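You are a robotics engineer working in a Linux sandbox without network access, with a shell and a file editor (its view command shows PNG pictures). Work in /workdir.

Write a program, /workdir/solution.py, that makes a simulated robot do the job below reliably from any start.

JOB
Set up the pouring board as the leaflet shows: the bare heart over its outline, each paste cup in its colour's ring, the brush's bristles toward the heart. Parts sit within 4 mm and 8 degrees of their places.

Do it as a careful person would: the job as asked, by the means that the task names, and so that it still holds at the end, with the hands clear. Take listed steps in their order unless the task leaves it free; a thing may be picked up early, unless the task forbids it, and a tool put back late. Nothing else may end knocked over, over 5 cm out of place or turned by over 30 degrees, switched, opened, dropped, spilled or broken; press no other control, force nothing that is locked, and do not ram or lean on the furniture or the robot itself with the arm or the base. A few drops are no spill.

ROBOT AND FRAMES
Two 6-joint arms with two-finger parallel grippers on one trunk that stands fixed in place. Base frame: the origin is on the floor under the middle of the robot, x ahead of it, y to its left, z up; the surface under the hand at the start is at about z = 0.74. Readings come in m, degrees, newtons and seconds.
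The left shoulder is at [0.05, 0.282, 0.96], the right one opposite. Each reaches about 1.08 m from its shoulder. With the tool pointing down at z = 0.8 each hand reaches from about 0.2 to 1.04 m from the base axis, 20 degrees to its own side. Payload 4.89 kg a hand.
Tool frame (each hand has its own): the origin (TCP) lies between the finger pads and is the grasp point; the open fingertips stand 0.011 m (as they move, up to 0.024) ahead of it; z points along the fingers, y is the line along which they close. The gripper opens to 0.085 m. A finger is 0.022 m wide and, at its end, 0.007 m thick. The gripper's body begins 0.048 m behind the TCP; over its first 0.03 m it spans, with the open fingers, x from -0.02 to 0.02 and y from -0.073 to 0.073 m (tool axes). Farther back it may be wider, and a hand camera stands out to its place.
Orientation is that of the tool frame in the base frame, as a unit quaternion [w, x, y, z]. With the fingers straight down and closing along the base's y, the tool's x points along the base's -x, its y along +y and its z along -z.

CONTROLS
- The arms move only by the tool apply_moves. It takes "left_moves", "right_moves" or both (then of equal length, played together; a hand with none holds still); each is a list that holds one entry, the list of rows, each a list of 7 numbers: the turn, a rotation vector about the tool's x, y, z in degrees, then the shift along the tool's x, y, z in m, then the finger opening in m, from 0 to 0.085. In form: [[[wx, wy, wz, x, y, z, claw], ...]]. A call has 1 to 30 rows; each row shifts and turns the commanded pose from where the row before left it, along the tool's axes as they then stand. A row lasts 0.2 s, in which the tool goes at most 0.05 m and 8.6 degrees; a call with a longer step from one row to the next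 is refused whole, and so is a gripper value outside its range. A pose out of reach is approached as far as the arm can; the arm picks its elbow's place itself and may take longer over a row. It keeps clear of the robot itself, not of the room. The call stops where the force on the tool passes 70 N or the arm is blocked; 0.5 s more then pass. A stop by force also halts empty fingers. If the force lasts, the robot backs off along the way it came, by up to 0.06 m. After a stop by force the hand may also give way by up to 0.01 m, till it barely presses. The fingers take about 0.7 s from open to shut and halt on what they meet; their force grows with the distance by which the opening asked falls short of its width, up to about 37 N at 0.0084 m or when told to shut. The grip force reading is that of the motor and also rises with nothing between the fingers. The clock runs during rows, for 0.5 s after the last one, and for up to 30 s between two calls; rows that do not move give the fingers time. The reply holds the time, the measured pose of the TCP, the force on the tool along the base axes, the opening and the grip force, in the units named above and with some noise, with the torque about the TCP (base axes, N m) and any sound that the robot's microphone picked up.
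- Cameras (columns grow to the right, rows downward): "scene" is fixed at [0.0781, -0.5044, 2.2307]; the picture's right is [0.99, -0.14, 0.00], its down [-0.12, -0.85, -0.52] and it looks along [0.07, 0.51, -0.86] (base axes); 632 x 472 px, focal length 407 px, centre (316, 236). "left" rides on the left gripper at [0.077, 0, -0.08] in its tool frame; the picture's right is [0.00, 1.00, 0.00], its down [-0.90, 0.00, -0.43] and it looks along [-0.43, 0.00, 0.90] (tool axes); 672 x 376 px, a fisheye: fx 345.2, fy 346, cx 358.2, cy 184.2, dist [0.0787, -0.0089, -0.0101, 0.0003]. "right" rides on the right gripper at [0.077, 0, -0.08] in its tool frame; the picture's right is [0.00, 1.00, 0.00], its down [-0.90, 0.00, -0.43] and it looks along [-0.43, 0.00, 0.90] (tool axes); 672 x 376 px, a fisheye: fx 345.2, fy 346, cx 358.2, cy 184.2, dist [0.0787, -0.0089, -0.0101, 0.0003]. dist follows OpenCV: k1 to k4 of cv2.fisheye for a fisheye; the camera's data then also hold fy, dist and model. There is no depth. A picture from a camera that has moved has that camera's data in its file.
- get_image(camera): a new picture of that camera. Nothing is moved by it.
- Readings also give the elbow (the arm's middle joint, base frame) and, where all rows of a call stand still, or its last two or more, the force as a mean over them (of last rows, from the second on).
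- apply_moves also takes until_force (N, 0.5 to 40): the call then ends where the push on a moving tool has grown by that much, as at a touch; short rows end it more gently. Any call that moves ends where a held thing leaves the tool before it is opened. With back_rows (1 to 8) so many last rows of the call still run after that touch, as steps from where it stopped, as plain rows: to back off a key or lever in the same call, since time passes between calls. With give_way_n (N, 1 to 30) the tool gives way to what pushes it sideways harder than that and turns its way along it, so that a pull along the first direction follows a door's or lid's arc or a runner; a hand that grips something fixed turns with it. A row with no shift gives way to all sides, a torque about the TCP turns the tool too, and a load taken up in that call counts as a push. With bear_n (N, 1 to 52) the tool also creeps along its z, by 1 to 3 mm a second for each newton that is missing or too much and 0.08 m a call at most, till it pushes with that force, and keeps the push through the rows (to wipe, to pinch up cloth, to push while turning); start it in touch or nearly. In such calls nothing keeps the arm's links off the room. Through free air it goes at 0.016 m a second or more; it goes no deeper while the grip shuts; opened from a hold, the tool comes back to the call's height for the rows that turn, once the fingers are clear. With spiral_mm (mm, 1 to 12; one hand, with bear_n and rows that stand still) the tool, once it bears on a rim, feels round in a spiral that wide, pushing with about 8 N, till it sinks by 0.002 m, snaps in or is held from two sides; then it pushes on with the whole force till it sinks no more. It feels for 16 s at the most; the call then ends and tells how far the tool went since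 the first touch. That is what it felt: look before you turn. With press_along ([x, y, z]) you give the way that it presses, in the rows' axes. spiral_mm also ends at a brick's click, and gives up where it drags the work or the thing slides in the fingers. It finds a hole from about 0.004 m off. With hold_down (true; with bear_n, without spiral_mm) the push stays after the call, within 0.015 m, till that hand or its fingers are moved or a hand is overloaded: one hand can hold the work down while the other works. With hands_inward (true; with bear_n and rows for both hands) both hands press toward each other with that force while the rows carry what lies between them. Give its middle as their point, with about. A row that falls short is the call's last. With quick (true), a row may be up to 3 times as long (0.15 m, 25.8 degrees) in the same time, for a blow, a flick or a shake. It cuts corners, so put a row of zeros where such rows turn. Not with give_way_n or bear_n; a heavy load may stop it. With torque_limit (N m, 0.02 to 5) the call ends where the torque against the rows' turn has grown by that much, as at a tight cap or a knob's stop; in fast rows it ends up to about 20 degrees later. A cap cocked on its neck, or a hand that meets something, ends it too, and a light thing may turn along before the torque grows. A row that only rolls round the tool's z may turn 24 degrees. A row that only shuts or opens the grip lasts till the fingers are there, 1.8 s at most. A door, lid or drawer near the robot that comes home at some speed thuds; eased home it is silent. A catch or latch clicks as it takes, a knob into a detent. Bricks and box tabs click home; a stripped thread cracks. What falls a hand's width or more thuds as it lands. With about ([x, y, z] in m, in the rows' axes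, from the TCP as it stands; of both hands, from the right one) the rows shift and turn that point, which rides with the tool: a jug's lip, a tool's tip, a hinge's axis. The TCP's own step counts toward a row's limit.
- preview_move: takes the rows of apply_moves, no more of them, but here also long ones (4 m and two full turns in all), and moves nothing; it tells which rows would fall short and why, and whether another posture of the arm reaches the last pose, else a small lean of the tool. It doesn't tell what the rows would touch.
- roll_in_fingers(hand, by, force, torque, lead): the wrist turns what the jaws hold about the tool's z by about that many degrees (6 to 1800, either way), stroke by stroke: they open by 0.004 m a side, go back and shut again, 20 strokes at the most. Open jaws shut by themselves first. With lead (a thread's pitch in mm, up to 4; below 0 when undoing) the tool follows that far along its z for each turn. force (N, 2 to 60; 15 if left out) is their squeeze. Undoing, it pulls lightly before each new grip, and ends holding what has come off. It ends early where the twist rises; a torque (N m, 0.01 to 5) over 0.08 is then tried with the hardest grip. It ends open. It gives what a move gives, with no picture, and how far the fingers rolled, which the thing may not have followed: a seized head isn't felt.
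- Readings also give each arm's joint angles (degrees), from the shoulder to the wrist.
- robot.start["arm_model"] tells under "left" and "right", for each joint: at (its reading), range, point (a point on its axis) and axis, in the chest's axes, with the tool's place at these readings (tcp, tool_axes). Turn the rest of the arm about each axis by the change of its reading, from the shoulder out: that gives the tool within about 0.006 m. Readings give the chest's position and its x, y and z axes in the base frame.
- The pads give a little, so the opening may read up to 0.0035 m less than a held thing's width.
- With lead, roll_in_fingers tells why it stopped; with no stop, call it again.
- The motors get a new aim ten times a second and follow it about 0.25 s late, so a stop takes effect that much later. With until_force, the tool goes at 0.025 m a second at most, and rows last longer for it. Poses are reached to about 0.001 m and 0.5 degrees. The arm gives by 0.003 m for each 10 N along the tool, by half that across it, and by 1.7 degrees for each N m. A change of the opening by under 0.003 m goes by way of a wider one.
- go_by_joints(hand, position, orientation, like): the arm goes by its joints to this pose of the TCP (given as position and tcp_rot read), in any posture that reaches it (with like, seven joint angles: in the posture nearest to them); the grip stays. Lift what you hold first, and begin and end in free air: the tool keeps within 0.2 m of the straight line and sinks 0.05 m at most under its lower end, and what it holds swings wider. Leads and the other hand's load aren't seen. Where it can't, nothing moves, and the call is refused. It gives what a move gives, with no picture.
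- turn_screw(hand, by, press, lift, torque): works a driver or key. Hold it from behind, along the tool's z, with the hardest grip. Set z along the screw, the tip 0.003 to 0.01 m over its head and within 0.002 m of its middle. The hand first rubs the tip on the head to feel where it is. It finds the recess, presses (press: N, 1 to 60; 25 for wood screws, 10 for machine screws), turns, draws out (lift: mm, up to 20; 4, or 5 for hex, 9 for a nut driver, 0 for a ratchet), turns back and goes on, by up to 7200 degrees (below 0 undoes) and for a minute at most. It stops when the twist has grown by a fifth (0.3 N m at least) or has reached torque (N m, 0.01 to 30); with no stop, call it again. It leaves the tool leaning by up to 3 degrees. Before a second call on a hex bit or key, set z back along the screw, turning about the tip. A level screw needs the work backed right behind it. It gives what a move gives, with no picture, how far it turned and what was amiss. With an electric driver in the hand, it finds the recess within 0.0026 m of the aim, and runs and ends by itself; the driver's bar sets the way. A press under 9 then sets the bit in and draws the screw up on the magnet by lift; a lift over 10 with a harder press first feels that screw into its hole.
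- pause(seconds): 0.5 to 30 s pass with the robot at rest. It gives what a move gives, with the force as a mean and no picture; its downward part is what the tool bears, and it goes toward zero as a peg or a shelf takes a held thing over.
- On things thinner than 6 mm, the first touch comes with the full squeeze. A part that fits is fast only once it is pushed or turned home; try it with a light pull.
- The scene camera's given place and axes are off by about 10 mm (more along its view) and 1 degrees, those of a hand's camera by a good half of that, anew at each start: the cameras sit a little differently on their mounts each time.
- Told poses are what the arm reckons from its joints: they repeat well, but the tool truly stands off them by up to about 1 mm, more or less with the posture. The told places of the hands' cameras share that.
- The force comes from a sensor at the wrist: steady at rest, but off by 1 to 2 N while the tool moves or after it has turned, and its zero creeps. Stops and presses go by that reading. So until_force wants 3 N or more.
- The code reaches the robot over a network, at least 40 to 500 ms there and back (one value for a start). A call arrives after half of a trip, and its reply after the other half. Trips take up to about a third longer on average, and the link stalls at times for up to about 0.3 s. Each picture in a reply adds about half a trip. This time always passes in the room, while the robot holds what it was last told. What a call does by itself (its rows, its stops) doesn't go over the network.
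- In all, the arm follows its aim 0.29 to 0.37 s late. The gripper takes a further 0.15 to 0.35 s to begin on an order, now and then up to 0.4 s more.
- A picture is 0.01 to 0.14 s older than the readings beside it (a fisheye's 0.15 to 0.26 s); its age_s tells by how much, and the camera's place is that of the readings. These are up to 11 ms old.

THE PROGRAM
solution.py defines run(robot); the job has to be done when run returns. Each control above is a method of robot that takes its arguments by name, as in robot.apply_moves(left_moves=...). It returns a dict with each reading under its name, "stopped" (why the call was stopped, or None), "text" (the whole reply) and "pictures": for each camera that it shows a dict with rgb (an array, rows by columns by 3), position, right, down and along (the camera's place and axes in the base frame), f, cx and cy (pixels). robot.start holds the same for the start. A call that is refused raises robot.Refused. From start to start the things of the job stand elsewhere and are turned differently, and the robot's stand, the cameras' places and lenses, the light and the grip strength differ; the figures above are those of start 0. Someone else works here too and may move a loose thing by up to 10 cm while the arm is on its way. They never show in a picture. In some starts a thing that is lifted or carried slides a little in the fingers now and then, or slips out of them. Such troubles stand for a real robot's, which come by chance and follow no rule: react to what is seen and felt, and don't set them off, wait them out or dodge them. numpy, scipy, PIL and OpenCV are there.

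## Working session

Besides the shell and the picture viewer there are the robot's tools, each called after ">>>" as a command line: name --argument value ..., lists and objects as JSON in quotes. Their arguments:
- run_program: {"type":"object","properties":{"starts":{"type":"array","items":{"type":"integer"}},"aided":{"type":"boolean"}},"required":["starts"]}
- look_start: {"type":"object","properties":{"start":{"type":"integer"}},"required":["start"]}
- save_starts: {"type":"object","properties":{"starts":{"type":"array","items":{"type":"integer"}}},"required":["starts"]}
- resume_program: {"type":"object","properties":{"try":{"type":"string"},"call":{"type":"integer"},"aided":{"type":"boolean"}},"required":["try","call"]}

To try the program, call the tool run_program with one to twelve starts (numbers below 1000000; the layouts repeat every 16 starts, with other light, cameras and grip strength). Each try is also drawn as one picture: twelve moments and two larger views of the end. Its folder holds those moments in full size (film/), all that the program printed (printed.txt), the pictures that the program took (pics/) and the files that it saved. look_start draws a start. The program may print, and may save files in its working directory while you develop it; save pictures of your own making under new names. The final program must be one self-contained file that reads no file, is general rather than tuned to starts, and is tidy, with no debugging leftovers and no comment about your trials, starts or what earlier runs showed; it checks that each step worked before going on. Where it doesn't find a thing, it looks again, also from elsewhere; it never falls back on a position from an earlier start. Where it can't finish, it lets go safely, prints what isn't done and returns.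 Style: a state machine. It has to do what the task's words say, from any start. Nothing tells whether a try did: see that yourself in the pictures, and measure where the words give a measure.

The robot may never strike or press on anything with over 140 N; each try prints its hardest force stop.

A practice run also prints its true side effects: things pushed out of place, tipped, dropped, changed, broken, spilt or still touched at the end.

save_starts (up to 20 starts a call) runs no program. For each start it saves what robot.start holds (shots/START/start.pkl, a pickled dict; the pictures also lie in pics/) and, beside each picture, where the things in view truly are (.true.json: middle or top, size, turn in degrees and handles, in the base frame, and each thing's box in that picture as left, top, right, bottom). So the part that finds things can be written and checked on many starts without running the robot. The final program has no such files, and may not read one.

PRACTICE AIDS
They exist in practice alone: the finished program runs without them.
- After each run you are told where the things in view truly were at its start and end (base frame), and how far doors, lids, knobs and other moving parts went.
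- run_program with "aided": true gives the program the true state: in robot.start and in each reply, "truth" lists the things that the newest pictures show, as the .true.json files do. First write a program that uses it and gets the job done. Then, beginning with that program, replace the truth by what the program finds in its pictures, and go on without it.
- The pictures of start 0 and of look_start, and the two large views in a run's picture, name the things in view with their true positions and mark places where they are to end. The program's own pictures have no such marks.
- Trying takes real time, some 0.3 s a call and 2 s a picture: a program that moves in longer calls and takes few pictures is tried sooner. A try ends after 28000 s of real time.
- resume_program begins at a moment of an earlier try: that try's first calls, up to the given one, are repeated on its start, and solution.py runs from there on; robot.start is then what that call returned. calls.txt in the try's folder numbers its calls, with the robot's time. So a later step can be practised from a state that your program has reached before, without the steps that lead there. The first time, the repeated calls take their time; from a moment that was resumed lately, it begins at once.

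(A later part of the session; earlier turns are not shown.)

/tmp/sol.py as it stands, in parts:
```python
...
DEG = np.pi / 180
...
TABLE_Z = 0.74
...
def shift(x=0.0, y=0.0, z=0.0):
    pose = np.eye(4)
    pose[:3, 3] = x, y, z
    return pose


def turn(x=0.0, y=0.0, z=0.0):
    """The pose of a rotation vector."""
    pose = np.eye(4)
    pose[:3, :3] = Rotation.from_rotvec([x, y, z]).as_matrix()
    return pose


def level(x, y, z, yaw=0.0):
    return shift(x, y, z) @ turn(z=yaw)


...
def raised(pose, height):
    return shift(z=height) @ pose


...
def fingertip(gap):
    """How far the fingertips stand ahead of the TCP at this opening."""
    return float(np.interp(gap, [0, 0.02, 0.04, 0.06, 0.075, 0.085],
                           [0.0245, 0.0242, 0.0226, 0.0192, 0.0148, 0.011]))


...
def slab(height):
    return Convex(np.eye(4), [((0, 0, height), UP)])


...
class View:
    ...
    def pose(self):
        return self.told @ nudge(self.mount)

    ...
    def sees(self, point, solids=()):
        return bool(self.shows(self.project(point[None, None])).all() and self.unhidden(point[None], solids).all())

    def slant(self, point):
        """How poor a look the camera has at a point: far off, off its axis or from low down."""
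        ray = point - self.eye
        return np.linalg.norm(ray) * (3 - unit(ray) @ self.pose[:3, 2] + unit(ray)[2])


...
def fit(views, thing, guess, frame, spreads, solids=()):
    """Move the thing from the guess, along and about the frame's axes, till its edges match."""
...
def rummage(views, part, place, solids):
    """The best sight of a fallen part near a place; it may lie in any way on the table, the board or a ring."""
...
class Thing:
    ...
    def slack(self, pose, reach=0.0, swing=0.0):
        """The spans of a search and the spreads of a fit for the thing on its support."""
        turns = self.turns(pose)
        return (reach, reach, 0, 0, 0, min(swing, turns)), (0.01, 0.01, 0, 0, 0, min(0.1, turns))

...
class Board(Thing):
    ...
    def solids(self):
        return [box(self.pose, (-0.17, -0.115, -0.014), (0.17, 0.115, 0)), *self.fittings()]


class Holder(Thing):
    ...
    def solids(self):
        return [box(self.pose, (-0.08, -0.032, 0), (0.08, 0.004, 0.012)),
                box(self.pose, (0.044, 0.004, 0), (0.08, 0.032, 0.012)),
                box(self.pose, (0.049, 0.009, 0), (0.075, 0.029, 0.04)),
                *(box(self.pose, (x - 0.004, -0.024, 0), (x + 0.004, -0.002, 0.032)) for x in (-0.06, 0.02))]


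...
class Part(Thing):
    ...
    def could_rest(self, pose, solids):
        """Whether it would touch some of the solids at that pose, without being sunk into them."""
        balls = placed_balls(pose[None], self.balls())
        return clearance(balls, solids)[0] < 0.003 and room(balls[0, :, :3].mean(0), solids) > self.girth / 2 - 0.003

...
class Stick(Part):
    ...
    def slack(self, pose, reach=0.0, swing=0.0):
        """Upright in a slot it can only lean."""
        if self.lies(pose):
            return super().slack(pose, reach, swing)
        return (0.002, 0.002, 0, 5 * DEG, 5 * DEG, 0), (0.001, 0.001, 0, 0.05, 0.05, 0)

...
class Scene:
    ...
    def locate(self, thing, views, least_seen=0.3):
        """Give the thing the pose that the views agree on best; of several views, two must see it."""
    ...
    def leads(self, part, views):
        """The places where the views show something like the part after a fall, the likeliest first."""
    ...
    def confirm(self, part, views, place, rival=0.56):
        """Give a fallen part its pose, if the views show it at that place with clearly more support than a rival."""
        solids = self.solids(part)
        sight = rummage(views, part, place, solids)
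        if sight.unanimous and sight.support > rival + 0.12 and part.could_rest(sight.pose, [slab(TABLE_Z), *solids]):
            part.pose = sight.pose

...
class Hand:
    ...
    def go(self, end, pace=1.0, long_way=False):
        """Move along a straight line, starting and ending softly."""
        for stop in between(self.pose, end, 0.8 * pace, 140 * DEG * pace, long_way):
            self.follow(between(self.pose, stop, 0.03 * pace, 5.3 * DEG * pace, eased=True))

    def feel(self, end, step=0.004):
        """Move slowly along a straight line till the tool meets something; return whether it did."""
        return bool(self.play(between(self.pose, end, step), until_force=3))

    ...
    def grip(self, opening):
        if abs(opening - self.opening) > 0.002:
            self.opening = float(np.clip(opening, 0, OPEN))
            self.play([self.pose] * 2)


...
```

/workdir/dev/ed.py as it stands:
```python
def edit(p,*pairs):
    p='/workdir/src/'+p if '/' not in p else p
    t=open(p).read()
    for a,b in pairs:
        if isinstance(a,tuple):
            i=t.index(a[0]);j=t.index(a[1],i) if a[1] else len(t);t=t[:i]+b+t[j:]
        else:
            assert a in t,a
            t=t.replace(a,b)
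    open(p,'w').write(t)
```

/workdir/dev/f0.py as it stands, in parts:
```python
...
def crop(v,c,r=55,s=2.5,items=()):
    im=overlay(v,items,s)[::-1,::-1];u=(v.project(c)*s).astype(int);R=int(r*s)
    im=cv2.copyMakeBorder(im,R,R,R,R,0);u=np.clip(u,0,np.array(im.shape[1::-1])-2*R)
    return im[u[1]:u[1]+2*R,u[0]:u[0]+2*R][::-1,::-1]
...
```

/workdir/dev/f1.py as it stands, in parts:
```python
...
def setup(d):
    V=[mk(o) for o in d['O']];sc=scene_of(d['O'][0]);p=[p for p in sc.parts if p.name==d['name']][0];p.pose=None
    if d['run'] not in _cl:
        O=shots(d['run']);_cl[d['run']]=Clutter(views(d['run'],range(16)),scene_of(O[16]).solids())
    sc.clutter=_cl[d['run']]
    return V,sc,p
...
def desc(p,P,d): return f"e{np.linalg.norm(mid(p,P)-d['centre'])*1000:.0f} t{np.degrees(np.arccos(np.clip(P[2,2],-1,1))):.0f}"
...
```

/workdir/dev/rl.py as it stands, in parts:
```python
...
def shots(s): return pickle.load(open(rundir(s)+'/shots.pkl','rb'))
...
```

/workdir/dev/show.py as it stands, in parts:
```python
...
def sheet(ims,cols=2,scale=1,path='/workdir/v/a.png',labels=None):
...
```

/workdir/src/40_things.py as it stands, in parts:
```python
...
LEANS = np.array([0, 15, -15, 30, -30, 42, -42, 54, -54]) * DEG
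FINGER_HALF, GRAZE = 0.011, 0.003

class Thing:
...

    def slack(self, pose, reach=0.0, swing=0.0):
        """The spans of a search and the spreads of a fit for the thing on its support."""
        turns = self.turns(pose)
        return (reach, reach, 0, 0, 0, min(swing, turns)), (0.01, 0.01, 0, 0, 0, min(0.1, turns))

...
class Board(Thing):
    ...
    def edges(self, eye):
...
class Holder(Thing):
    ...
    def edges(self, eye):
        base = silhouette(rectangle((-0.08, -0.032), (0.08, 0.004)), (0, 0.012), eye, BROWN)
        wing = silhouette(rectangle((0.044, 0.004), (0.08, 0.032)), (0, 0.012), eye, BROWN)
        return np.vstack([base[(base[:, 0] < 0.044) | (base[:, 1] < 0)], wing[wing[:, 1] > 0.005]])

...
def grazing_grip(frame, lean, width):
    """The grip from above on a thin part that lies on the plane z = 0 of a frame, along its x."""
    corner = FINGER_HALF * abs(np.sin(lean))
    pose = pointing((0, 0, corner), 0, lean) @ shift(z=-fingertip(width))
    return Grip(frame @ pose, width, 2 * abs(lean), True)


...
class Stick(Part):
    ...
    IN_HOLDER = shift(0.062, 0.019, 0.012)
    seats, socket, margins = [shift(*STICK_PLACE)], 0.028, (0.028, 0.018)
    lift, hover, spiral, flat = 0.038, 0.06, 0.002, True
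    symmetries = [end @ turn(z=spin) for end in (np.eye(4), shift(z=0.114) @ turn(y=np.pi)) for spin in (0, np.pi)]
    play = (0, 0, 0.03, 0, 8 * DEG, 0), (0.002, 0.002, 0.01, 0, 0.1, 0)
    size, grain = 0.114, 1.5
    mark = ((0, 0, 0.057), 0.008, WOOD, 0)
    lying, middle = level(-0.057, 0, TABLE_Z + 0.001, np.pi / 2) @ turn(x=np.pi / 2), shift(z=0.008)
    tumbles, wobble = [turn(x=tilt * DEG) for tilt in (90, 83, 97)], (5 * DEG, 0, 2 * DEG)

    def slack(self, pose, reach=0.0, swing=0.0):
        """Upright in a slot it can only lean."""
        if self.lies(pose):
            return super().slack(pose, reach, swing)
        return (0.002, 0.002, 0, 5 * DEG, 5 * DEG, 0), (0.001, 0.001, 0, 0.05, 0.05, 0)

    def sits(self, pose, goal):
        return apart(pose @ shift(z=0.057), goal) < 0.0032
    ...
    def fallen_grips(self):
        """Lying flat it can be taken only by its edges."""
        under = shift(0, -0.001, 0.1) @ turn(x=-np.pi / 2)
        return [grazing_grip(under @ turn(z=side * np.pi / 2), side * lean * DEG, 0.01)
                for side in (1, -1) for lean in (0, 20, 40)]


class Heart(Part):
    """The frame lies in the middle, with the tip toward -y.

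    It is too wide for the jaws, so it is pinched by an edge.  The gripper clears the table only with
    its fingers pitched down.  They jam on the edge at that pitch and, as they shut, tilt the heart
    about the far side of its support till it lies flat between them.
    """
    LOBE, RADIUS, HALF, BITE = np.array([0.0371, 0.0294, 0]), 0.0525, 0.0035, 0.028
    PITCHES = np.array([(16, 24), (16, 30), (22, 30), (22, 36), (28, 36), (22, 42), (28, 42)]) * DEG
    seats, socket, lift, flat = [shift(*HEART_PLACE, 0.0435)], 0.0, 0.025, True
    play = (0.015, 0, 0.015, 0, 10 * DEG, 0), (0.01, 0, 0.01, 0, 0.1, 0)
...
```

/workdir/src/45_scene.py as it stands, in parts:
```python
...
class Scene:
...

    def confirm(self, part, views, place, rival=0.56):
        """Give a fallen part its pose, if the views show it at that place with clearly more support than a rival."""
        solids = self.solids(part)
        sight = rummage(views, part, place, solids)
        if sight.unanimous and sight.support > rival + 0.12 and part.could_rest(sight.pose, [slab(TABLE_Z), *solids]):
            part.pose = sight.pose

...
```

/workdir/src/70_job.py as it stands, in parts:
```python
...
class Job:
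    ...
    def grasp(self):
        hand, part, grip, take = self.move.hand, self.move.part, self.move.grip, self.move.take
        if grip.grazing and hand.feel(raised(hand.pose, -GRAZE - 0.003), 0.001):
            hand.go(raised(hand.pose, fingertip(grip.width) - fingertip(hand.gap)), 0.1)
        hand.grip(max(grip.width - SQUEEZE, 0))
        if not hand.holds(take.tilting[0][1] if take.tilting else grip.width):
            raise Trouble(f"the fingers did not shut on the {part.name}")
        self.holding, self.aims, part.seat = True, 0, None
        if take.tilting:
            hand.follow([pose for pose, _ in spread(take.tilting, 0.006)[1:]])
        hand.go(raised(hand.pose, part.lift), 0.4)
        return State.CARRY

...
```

>>> resume_program --try "019_start109" --call 578 --aided true

```text
start 109: the program ran to its end; ended at 1549 s after 130 calls; force stops 0; side effects: none; picture: runs/020_start109/film.png
truly, at the start (base frame, m): pouring board middle [0.742, 0.108, 0.761], turned -92.0 degrees; small riser cup middle [0.487, 0.117, 0.76], turned -80.0 degrees; small riser cup middle [0.63, -0.191, 0.76], turned -10.0 degrees; small riser cup middle [0.938, -0.215, 0.76], turned 6.0 degrees; small riser cup middle [0.751, -0.138, 0.76], turned 82.0 degrees; bare plywood heart middle [0.785, 0.393, 0.775], turned -91.0 degrees; red paste cup middle [0.764, -0.233, 0.768], turned 111.0 degrees; gold paste cup middle [0.571, -0.111, 0.768], turned 101.0 degrees; silver paste cup middle [0.624, -0.287, 0.768], turned 9.0 degrees; alcohol dropper middle [0.455, -0.156, 0.789], turned -101.0 degrees; dabbing brush middle [0.529, 0.43, 0.768], turned -91.0 degrees; upright stir stick middle [0.559, 0.345, 0.809], turned -91.0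 degrees; purple heart paperweight middle [0.623, -0.455, 0.748], turned -80.0 degrees; brush holder middle [0.541, 0.41, 0.76], turned -91.0 degrees; pendant box middle [0.745, -0.455, 0.748], turned -97.0 degrees; board rest middle [0.79, 0.393, 0.756], turned -99.0 degrees
truly, at the end (base frame, m): pouring board middle [0.742, 0.108, 0.761], turned -92.0 degrees; small riser cup middle [0.714, 0.153, 0.774], turned -67.0 degrees; small riser cup middle [0.716, 0.215, 0.774], turned 16.0 degrees; small riser cup middle [0.784, 0.225, 0.774], turned 34.0 degrees; small riser cup middle [0.778, 0.137, 0.774], turned 116.0 degrees; bare plywood heart middle [0.731, 0.183, 0.797], turned -92.0 degrees; red paste cup middle [0.814, 0.042, 0.782], turned 124.0 degrees; gold paste cup middle [0.811, -0.028, 0.782], turned 99.0 degrees; silver paste cup middle [0.743, 0.045, 0.782], turned -9.0 degrees; alcohol dropper middle [0.739, -0.024, 0.803], turned 127.0 degrees; dabbing brush middle [0.641, 0.042, 0.77], turned -92.0 degrees; upright stir stick middle [0.552, 0.109, 0.741], turned 6.0 degrees; brush holder middle [0.541, 0.41, 0.76], turned -91.0 degrees; board rest middle [0.792, 0.393, 0.756], turned -99.0 degrees; puzzle piece middle [0.671, 0.623, 0.752], turned 10.0 degrees; puzzle piece middle [0.625, 0.715, 0.752], turned -71.0 degrees
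truly, parts that move: pink mailer left front ear turns from 90 (shut) to 0 (open) degrees: -0 at the start, -0 to -0 on the way, -0 at the end; pink mailer left inner wall turns from 90 (shut) to 0 (open) degrees: -0 at the start, -0 to -0 on the way, -0 at the end; pink mailer left wall top turns from 90 (shut) to 0 (open) degrees: -0 at the start, -0 to -0 on the way, -0 at the end
{'name': 'upright stir stick', 'centre': [0.53, 0.101, 0.741], 'size': [0.01, 0.002, 0.114], 'yaw': 2.0, 'tilt': 90, 'foot_top_z': [0.74, 0.742]}
0 raise met True z -0.5 1.4 gap 0.0 0.0 None [0.535, 0.102, 0.741] 90
0 stay met True z -0.6 1.2 gap 0.0 0.0 None [0.539, 0.103, 0.741] 90
20 stay met True z -0.4 0.6 gap 0.0092 0.0092 None [0.538, 0.103, 0.77] 90
20 bear met True z -0.4 0.4 gap 0.0096 0.0096 None [0.538, 0.103, 0.768] 90
20 deep met True z -0.6 0.1 gap 0.0096 0.0096 None [0.539, 0.104, 0.769] 90
40 stay met True z -0.5 -0.0 gap 0.0096 0.0096 None [0.539, 0.104, 0.77] 90
40 bear met True z -0.2 0.3 gap 0.0096 0.0096 None [0.539, 0.104, 0.768] 90
10 stay met True z -0.5 0.2 gap 0.0096 0.0096 None [0.539, 0.105, 0.77] 90
20 stay met True z -0.2 0.2 gap 0.0096 0.0096 None [0.539, 0.105, 0.77] 90
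20 bear met True z -0.6 0.1 gap 0.0096 0.0096 None [0.54, 0.106, 0.769] 90
20 slow met True z -0.6 0.3 gap 0.0096 0.0096 None [0.54, 0.107, 0.771] 90
30 slow met True z -0.4 0.1 gap 0.0096 0.0096 None [0.54, 0.108, 0.771] 90
```

```bash
cd /workdir && python - <<'E'
import sys;sys.path.insert(0,'dev')
from ed import edit
edit('70_job.py',
("""        if grip.grazing and hand.feel(raised(hand.pose, -GRAZE - 0.003), 0.001):
            hand.go(raised(hand.pose, fingertip(grip.width) - fingertip(hand.gap)), 0.1)
""","""        if grip.grazing:
            hand.feel(raised(hand.pose, -GRAZE - 0.003), 0.001)
"""))
edit('40_things.py',
('"""Lying flat it can be taken only by its edges."""','"""Lying flat it can be taken only by its edges, with the corners of the pads."""'),
("for lean in (0, 20, 40)]","for lean in (18, 28, 40)]"))
E
cd dev && cat > f11.py <<'E'
from f1 import *
C=[('019_start106','riser cup 1',range(19,40),(0.591,0.263,0.763)),('019_start106','stir stick',range(179,200),(0.511,0.206,0.745)),('019_start108','brush',range(104,125),(0.503,0.376,0.744)),('019_start107','riser cup 2',range(24,26),(0.701,0.095,0.78))]
def ld(k):
    run,name,idx,c=C[k];O=shots(run);d=dict(run=run,name=name,O=[O[i] for i in idx],centre=np.array(c));return d,*setup(d)
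if __name__=='__main__':
    ims=[]
    for k in range(4):
        d,V,sc,p=ld(k);V=sorted([v for v in V if v.sees(d['centre'])],key=lambda v:v.slant(d['centre']))
        ims+=[crop(V[min(j,len(V)-1)],d['centre'],80,2) for j in range(4)]
    sheet(ims,4,1)
E
python f11.py
```

```text
(no output)
```

View /workdir/v/a.png

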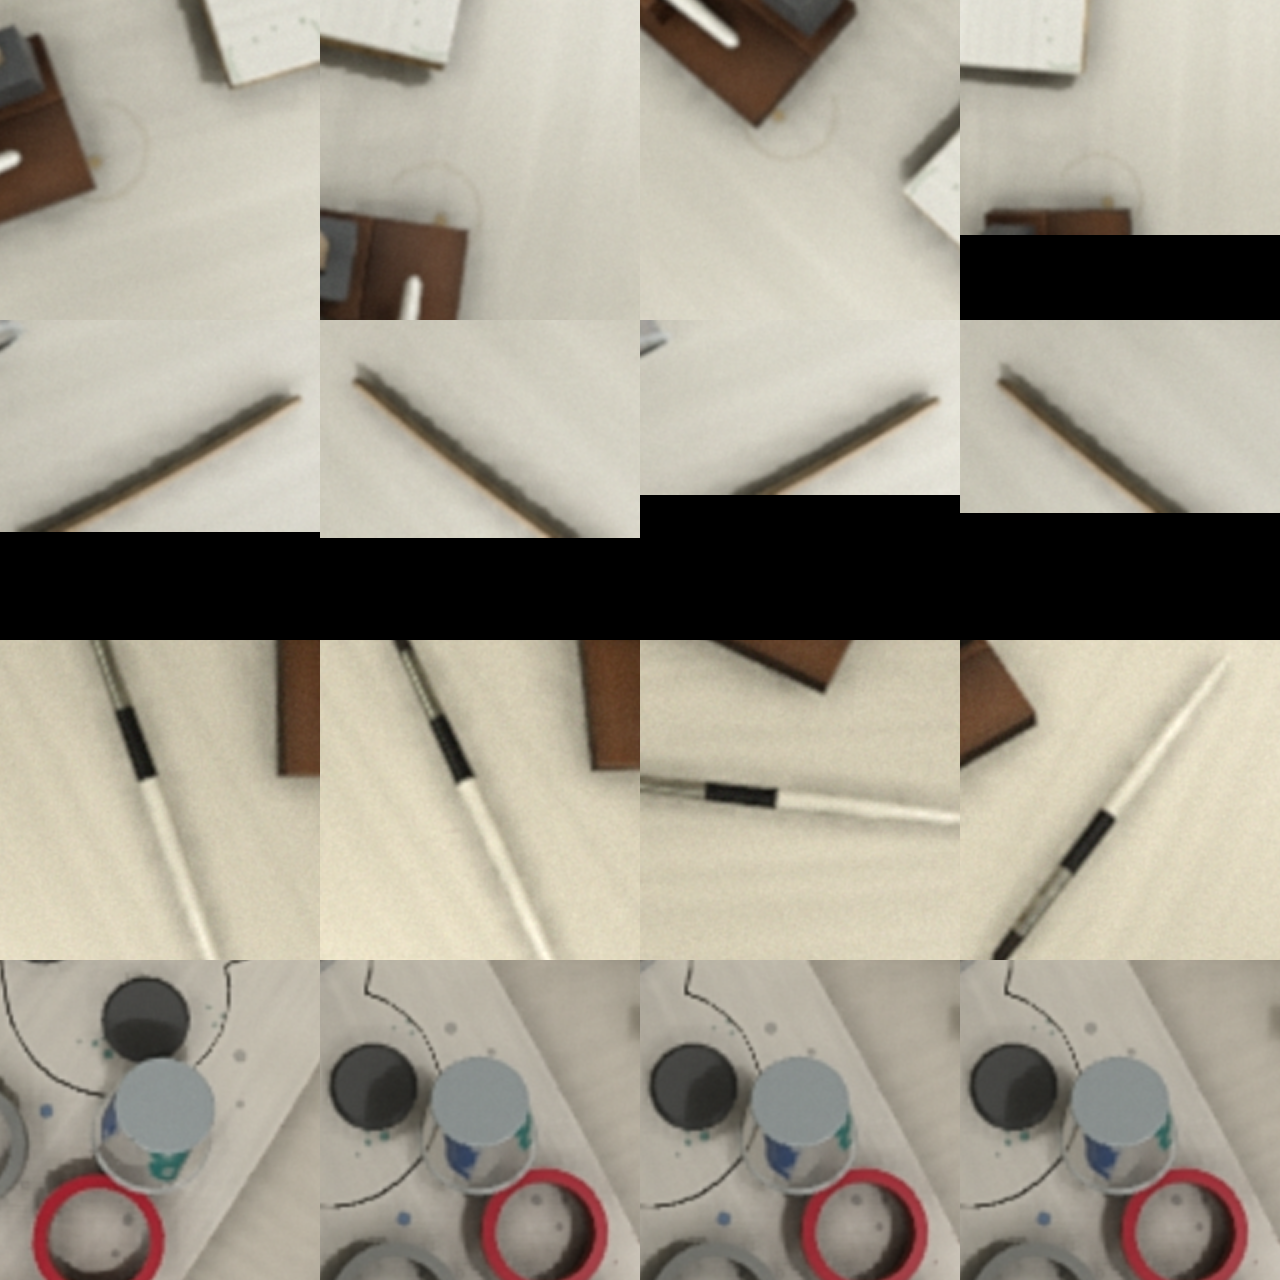

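```bash
cd /workdir/dev && cat > f12.py <<'E'
from f11 import *
O=shots('019_start106')
for i,o in enumerate(O):
    T=[(t['centre'],t['tilt'],t['yaw']) for t in o['truth'] if 'riser' in t['name'] and 'size' in t and t['tilt']>30]
    if T and (i<62 or i%15==0): print(i,o['tag'],T)
d,V,sc,p=ld(2);print('holder',sc.holder.pose is not None,[None if o['things']['brush holder'] is None else 1 for o in d['O']],[o['things']['stir stick'] is not None for o in d['O']])
G=sys.modules['sol'].__dict__;R=G['rummage']
def spy(v,pp,place,s):
    x=R(v,pp,place,s);print('  ',place,f'{x.support:.2f} {x.least:.2f} {x.seen:.2f}',desc(pp,x.pose,d),x.pose[:3,3],pp.could_rest(x.pose,[slab(TABLE_Z),*s]));return x
G['rummage']=spy
print(sc.leads(p,V[:3]))
sc.confirm(p,V[3:6],d['centre']);print(p.pose)
d,V,sc,p=ld(3);sc.locate(p,V)
print(fit(V,p,p.pose,shift(*p.pose[:3,3]),p.slack(p.pose)[1],sc.solids(p)).support)
E
python f12.py
```

```text
19 search  [([0.597, 0.068, 0.772], 65, -120.0)]
20 search  [([0.597, 0.068, 0.772], 65, -120.0)]
21 search  [([0.597, 0.068, 0.772], 65, -120.0)]
22 search  [([0.597, 0.068, 0.772], 65, -120.0)]
23 search  [([0.597, 0.068, 0.772], 65, -120.0)]
24 search  [([0.597, 0.068, 0.772], 65, -120.0)]
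25 search  [([0.597, 0.068, 0.772], 65, -120.0)]
26 search  [([0.597, 0.068, 0.772], 65, -120.0)]
27 search  [([0.597, 0.068, 0.772], 65, -120.0)]
28 search  [([0.597, 0.068, 0.772], 65, -120.0)]
29 search  [([0.597, 0.068, 0.772], 65, -120.0)]
30 search  [([0.597, 0.068, 0.772], 65, -120.0)]
31 search  [([0.597, 0.068, 0.772], 65, -120.0)]
32 search  [([0.597, 0.068, 0.772], 65, -120.0)]
33 search  [([0.597, 0.068, 0.772], 65, -120.0)]
34 search  [([0.597, 0.068, 0.772], 65, -120.0)]
35 search  [([0.597, 0.068, 0.772], 65, -120.0)]
36 search  [([0.597, 0.068, 0.772], 65, -120.0)]
37 search  [([0.597, 0.068, 0.772], 65, -120.0)]
38 search  [([0.597, 0.068, 0.772], 65, -120.0)]
39 search  [([0.597, 0.068, 0.772], 65, -120.0)]
40 search  [([0.597, 0.068, 0.772], 65, -120.0)]
41 search  [([0.597, 0.068, 0.772], 65, -120.0)]
42 search  [([0.597, 0.068, 0.772], 65, -120.0)]
43 search  [([0.597, 0.068, 0.772], 65, -120.0)]
44 search  [([0.597, 0.068, 0.772], 65, -120.0)]
45 search  [([0.597, 0.068, 0.772], 65, -120.0)]
46 search  [([0.597, 0.068, 0.772], 65, -120.0)]
47 search  [([0.597, 0.068, 0.772], 65, -120.0)]
48 search  [([0.597, 0.068, 0.772], 65, -120.0)]
49 search  [([0.597, 0.068, 0.772], 65, -120.0)]
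50 search  [([0.597, 0.068, 0.772], 65, -120.0)]
51 search  [([0.597, 0.068, 0.772], 65, -120.0)]
52 search  [([0.597, 0.068, 0.772], 65, -120.0)]
53 search  [([0.597, 0.068, 0.772], 65, -120.0)]
54 search  [([0.597, 0.068, 0.772], 65, -120.0)]
55 search  [([0.597, 0.068, 0.772], 65, -120.0)]
56 search  [([0.597, 0.068, 0.772], 65, -120.0)]
57 search  [([0.597, 0.068, 0.772], 65, -120.0)]
58 approach riser cup 3 [([0.597, 0.068, 0.772], 65, -120.0)]
59 approach riser cup 3 [([0.597, 0.068, 0.772], 65, -120.0)]
60 approach riser cup 3 [([0.597, 0.068, 0.772], 65, -120.0)]
61 search  [([0.597, 0.068, 0.772], 65, -120.0)]
75 approach riser cup 4 [([0.591, 0.263, 0.763], 99, 144.0)]
90 search  [([0.591, 0.263, 0.763], 99, 144.0)]
105 check silver paste cup [([0.591, 0.263, 0.763], 99, 144.0)]
120 approach red paste cup [([0.591, 0.263, 0.763], 99, 144.0)]
135 approach red paste cup [([0.591, 0.263, 0.763], 99, 144.0)]
150 approach dropper [([0.591, 0.263, 0.763], 99, 144.0)]
165 search  [([0.591, 0.263, 0.763], 99, 144.0)]
180 search  [([0.591, 0.263, 0.763], 99, 144.0)]
195 search  [([0.591, 0.263, 0.763], 99, 144.0)]
210 search  [([0.591, 0.263, 0.763], 99, 144.0)]
holder True [1, 1, 1, 1, 1, 1, 1, 1, 1, 1, 1, 1, 1, 1, 1, 1, 1, 1, 1, 1, 1] [True, True, True, True, True, True, True, True, True, True, True, True, True, True, True, True, True, True, True, True, True]
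   [0.505 0.393 0.744] 0.73 0.72 1.00 e4 t4 [0.502 0.376 0.74 ] True
   [0.513 0.444 0.744] 0.58 0.54 1.00 e42 t2 [0.509 0.418 0.74 ] True
   [0.625 0.265 0.744] 0.45 0.38 0.94 e154 t3 [0.607 0.263 0.755] True
   [0.646 0.271 0.744] 0.48 0.45 0.94 e164 t3 [0.626 0.268 0.755] True
   [0.598 0.257 0.744] 0.44 0.38 1.00 e143 t1 [0.58  0.256 0.756] True
   [0.521 0.236 0.744] 0.47 0.42 1.00 e137 t0 [0.529 0.242 0.757] True
   [0.587 0.255 0.744] 0.43 0.38 1.00 e141 t3 [0.572 0.254 0.756] True
   [0.558 0.247 0.744] 0.41 0.34 0.98 e145 t4 [0.584 0.256 0.754] True
[array([0.506, 0.397, 0.742]), array([0.513, 0.439, 0.739]), array([0.647, 0.274, 0.754]), array([0.508, 0.237, 0.757]), array([0.628, 0.269, 0.754]), array([0.601, 0.262, 0.755]), array([0.593, 0.259, 0.754]), array([0.562, 0.25 , 0.753])]
   [0.503 0.376 0.744] 0.35 0.31 1.00 e34 t2 [0.508 0.41  0.742] True
None
   [0.705 0.095 0.775] 0.85 0.84 1.00 e1 t14 [0.695 0.097 0.761] True
0.7917848410536028
```

```bash
cd /workdir && python - <<'E'
import sys;sys.path.insert(0,'dev')
from ed import edit
edit('45_scene.py',("rival=0.56","rival=0.62"),("rival + 0.12","rival + 0.04"),("with clearly more support than a rival","with more support than a rival"))
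edit('40_things.py',
("""    tumbles, wobble = [turn(x=tilt * DEG) for tilt in (90, 83, 97)], (5 * DEG, 0, 2 * DEG)
""","""    tumbles = [turn(x=tilt * DEG) @ turn(z=roll * DEG) for tilt, roll in ((90, 0), (83, 0), (97, 0), (90, 90))]
    wobble = (5 * DEG, 0, 2 * DEG)
"""),
(('        """Lying flat it can be taken','\n\nclass Heart'),
'''        """Lying flat it is taken by its edges, with the corners of the pads; lying on edge, by its faces."""
        return [grazing_grip(turn(z=roll * DEG) @ shift(0, -under, 0.1) @ turn(x=-np.pi / 2) @ turn(z=side * np.pi / 2),
                             side * lean * DEG, width)
                for roll, under, width in ((0, 0.001, 0.01), (90, 0.005, 0.002))
                for side in (1, -1) for lean in (18, 28, 40)]
'''))
E
cd dev; sed -i 's/(0.591,0.263,0.763)/(0.597,0.068,0.772)/' f11.py; cat > f12.py <<'E'
from f11 import *
G=sys.modules['sol'].__dict__;R=G['rummage']
def spy(v,pp,place,s):
    x=R(v,pp,place,s);print('  ',place,f'{x.support:.2f} {x.least:.2f} {x.seen:.2f}',desc(pp,x.pose,d),x.pose[:3,3],pp.could_rest(x.pose,[slab(TABLE_Z),*s]));return x
G['rummage']=spy
for k in eval(sys.argv[1]):
    d,V,sc,p=ld(k);print(d['name'])
    L=sc.leads(p,V[:3]);print(L[:3])
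    for j in (3,6,9):
        if L and j//3<=len(L): sc.confirm(p,V[j:j+3],L[j//3-1]);print('confirm',p.pose is not None)
    if k==0: sheet([crop(v,d['centre'],80,2) for v in V[:12]],4,1)
E
(OMP_NUM_THREADS=1 python f12.py "[0]" > /tmp/o0.txt 2>&1 &); OMP_NUM_THREADS=1 python f12.py "[1,2]" > /tmp/o1.txt 2>&1; cat /tmp/o0.txt /tmp/o1.txt
```

```text
stir stick
   [0.641 0.233 0.755] 0.74 0.59 0.57 e181 t95 [0.634 0.229 0.749] True
   [0.649 0.233 0.741] 0.73 0.57 0.57 e189 t94 [0.642 0.228 0.749] True
   [0.673 0.233 0.755] 0.73 0.60 0.53 e209 t95 [0.663 0.228 0.748] True
   [0.691 0.233 0.755] 0.52 0.35 0.98 e142 t86 [0.707 0.233 0.749] True
   [0.702 0.233 0.741] 0.65 0.42 0.86 e158 t84 [0.724 0.232 0.743] True
   [0.609 0.252 0.769] 0.72 0.68 1.00 e100 t85 [0.613 0.25  0.741] True
   [0.507 0.249 0.741] 0.81 0.68 1.00 e2 t92 [0.503 0.261 0.749] True
   [0.51  0.228 0.741] 0.64 0.59 1.00 e16 t92 [0.504 0.247 0.75 ] True
[array([0.504, 0.253, 0.749]), array([0.642, 0.228, 0.749]), array([0.65 , 0.228, 0.748])]
   [0.504 0.253 0.749] 0.86 0.85 0.42 e2 t91 [0.506 0.262 0.745] True
confirm True
   [0.642 0.228 0.749] 0.86 0.70 0.46 e176 t92 [0.629 0.229 0.746] True
confirm True
   [0.65  0.228 0.748] 0.84 0.58 0.55 e191 t94 [0.644 0.229 0.747] True
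confirm True
brush
   [0.505 0.393 0.744] 0.73 0.72 1.00 e4 t4 [0.502 0.376 0.74 ] True
   [0.513 0.444 0.744] 0.58 0.54 1.00 e42 t2 [0.509 0.418 0.74 ] True
   [0.625 0.265 0.744] 0.45 0.38 0.94 e154 t3 [0.607 0.263 0.755] True
   [0.646 0.271 0.744] 0.48 0.45 0.94 e164 t3 [0.626 0.268 0.755] True
   [0.598 0.257 0.744] 0.44 0.38 1.00 e143 t1 [0.58  0.256 0.756] True
   [0.521 0.236 0.744] 0.47 0.42 1.00 e137 t0 [0.529 0.242 0.757] True
   [0.587 0.255 0.744] 0.43 0.38 1.00 e141 t3 [0.572 0.254 0.756] True
   [0.558 0.247 0.744] 0.41 0.34 0.98 e145 t4 [0.584 0.256 0.754] True
[array([0.506, 0.397, 0.742]), array([0.513, 0.439, 0.739]), array([0.647, 0.274, 0.754])]
   [0.506 0.397 0.742] 0.64 0.63 1.00 e4 t4 [0.503 0.376 0.74 ] True
confirm False
   [0.513 0.439 0.739] 0.54 0.52 1.00 e55 t1 [0.511 0.43  0.743] True
confirm False
   [0.647 0.274 0.754] 0.50 0.42 1.00 e165 t0 [0.627 0.267 0.752] True
confirm False
```

View /workdir/v/a.png

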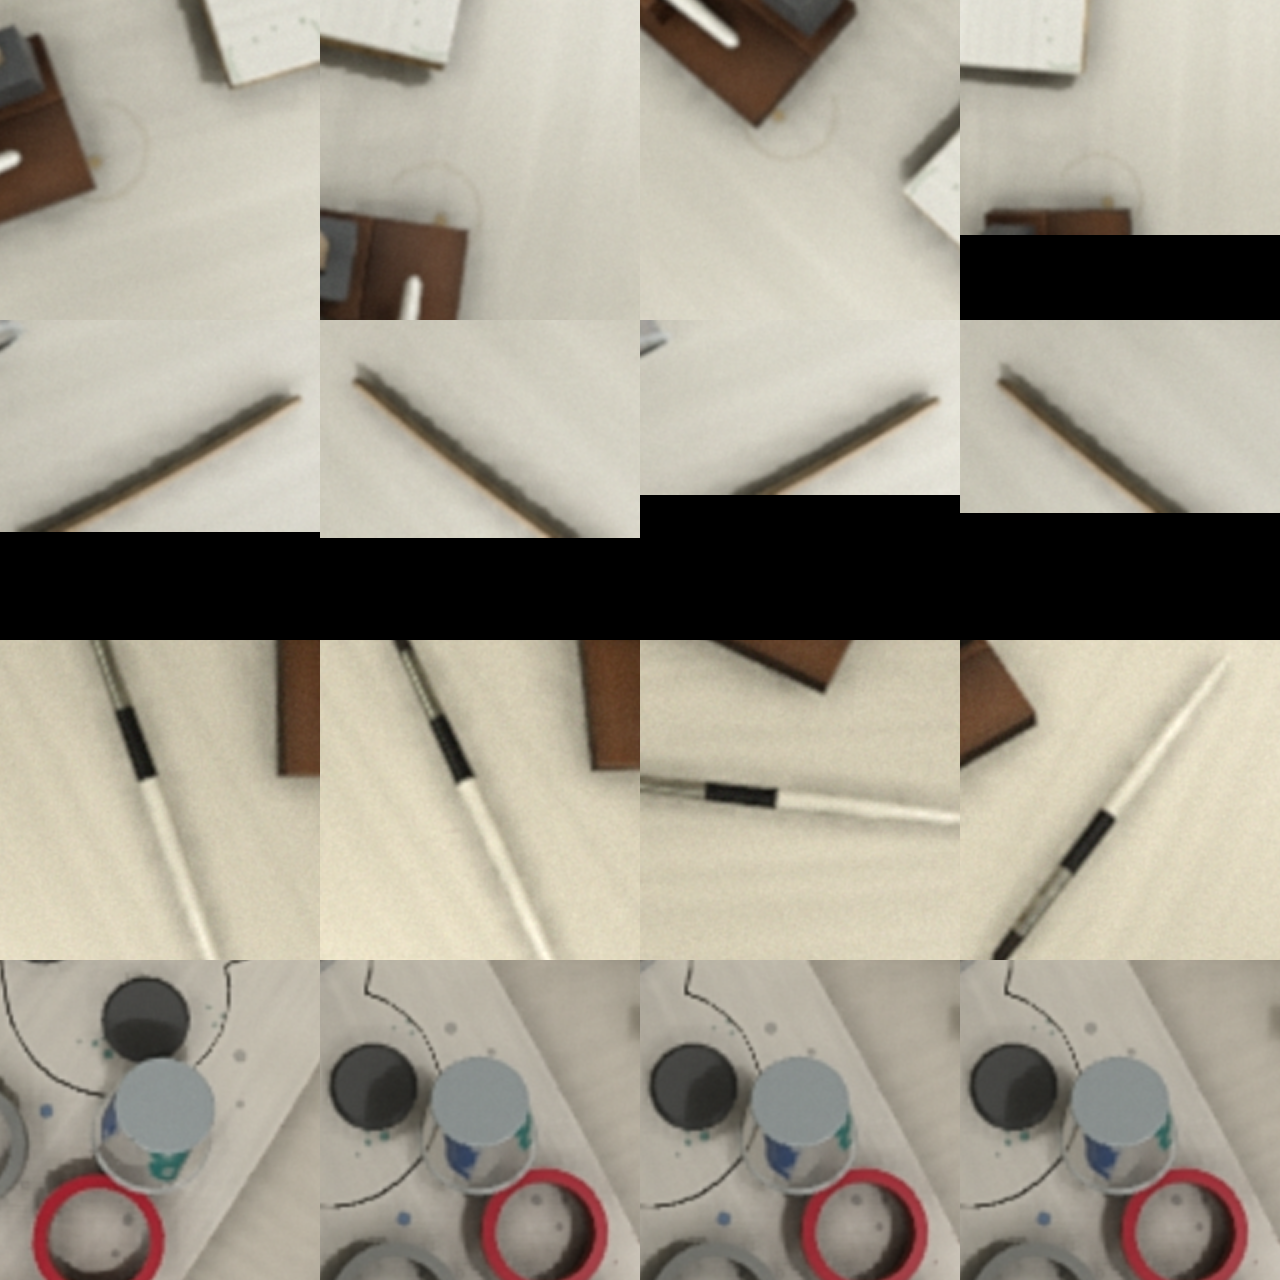

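```bash
cd /workdir && cat /tmp/o0.txt && cp v/a.png v/b.png && python - <<'E'
import sys;sys.path.insert(0,'dev')
from ed import edit
edit('40_things.py',
(("    tumbles = [turn(x=tilt * DEG) @ turn(z=roll","\n    def slack(self, pose, reach=0.0, swing=0.0):\n        \"\"\"Upright in"),
"    tumbles, wobble = [turn(x=tilt * DEG) for tilt in (90, 83, 97)], (5 * DEG, 0, 2 * DEG)\n"),
(('        """Lying flat it is taken','\n\nclass Heart'),
'''        """Lying flat it can be taken only by its edges, with the corners of the pads."""
        under = shift(0, -0.001, 0.1) @ turn(x=-np.pi / 2)
        return [grazing_grip(under @ turn(z=side * np.pi / 2), side * lean * DEG, 0.01)
                for side in (1, -1) for lean in (18, 28, 40)]
'''))
E
cd dev; cat > f13.py <<'E'
from f11 import *
d,V,sc,p=ld(2);s=rummage(V[3:6],p,np.array([0.506, 0.397, 0.742]),sc.solids(p));print(s.support,s.pose)
ims=[crop(v,d['centre'],130,1.7,[(p,s.pose)]) for v in V[3:6]]
P=level(0.503,0.376,0.744,-100*DEG);s=fit(V[3:6],p,P,P,(0.005,0.005,0.005,*p.wobble));print(s.support,s.pose)
sheet(ims+[crop(v,d['centre'],130,1.7,[(p,s.pose)]) for v in V[3:6]],3,1)
E
python f13.py
```

```text
0.6446359797087072 [[-0.154  0.988 -0.013  0.503]
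 [-0.985 -0.154 -0.073  0.376]
 [-0.074  0.001  0.997  0.74 ]
 [ 0.     0.     0.     1.   ]]
0.6452241018889103 [[-0.153  0.988 -0.013  0.503]
 [-0.985 -0.154 -0.077  0.376]
 [-0.078  0.001  0.997  0.74 ]
 [ 0.     0.     0.     1.   ]]
```

View /workdir/v/b.png

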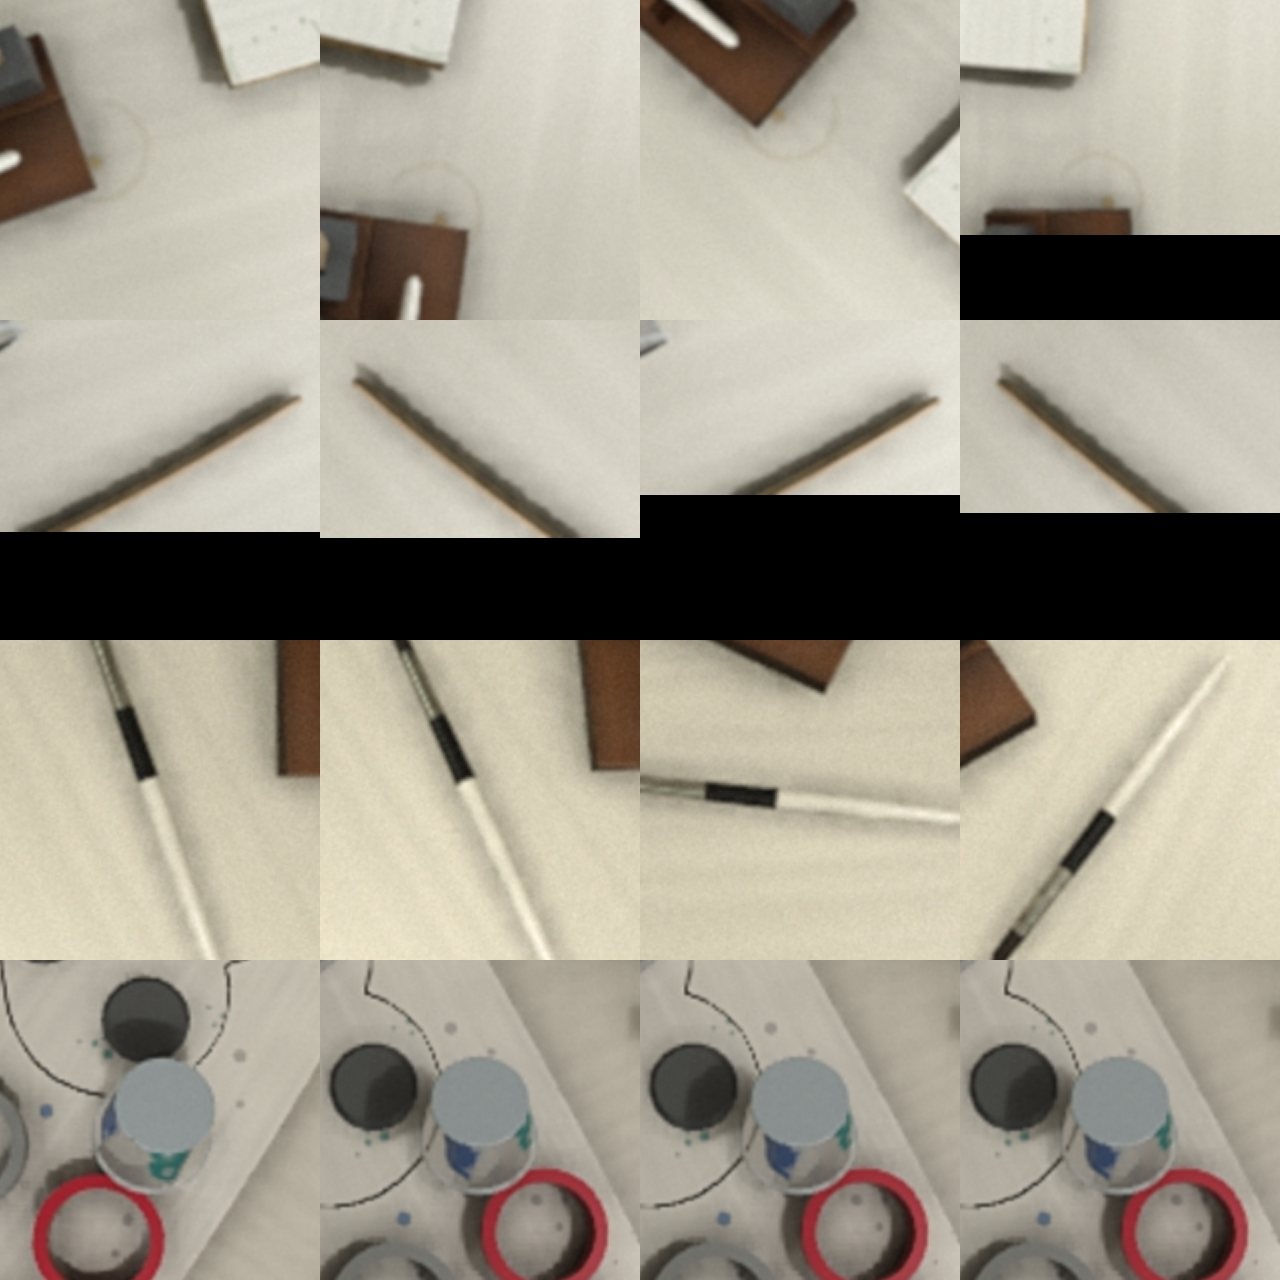

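View /workdir/v/a.png

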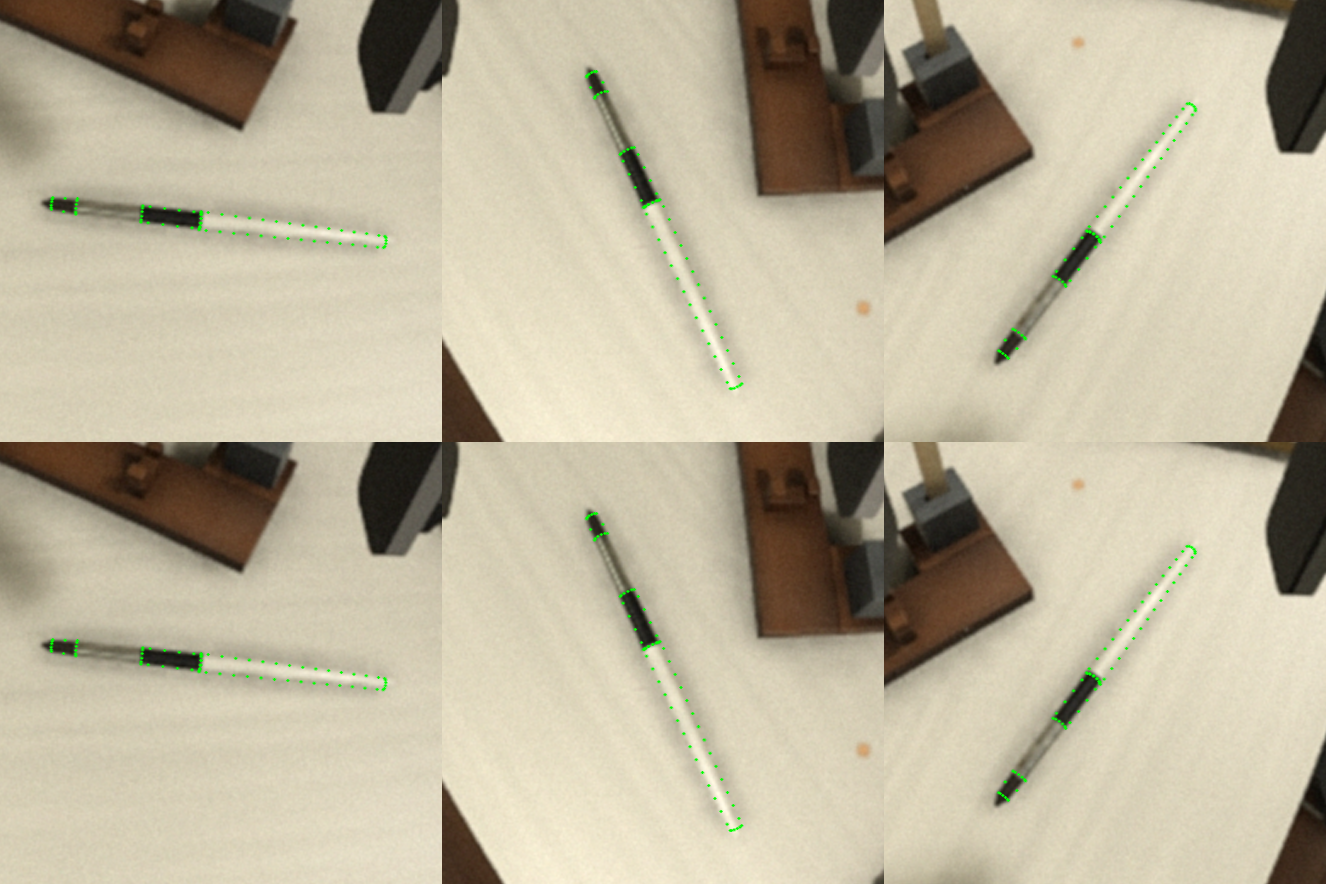

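```bash
cd /workdir && sed -i 's/rival=0.62/rival=0.56/' src/45_scene.py && sed -i 's/FINGER_HALF, GRAZE = 0.011, 0.003/FINGER_HALF, GRAZE = 0.011, 0.006/' src/40_things.py && sed -i 's/-GRAZE - 0.003), 0.001)/-2 * GRAZE), 0.001)/' src/70_job.py && cd dev && cat /tmp/o0.txt; python f12.py "[0]"
```

```text
riser cup 1
   [0.61  0.068 0.762] 0.75 0.65 1.00 e1 t68 [0.578 0.073 0.766] True
   [0.674 0.232 0.762] 0.48 0.47 0.63 e162 t96 [0.675 0.229 0.755] False
   [0.63  0.232 0.762] 0.44 0.27 0.92 e183 t88 [0.635 0.227 0.772] True
   [0.802 0.308 0.79 ] 0.32 0.24 0.71 e310 t119 [0.798 0.321 0.776] True
   [0.786 0.3   0.804] 0.45 0.42 0.69 e329 t80 [0.793 0.309 0.785] True
   [0.834 0.316 0.762] 0.47 0.47 0.65 e344 t79 [0.808 0.317 0.768] False
[array([0.597, 0.068, 0.773]), array([0.797, 0.33 , 0.789]), array([0.635, 0.248, 0.773])]
   [0.597 0.068 0.773] 0.51 0.35 1.00 e6 t99 [0.577 0.073 0.769] True
confirm False
   [0.797 0.33  0.789] 0.52 0.37 0.63 e356 t96 [0.819 0.321 0.759] False
confirm False
   [0.635 0.248 0.773] 0.34 0.16 0.80 e186 t97 [0.638 0.23  0.764] True
confirm False
```

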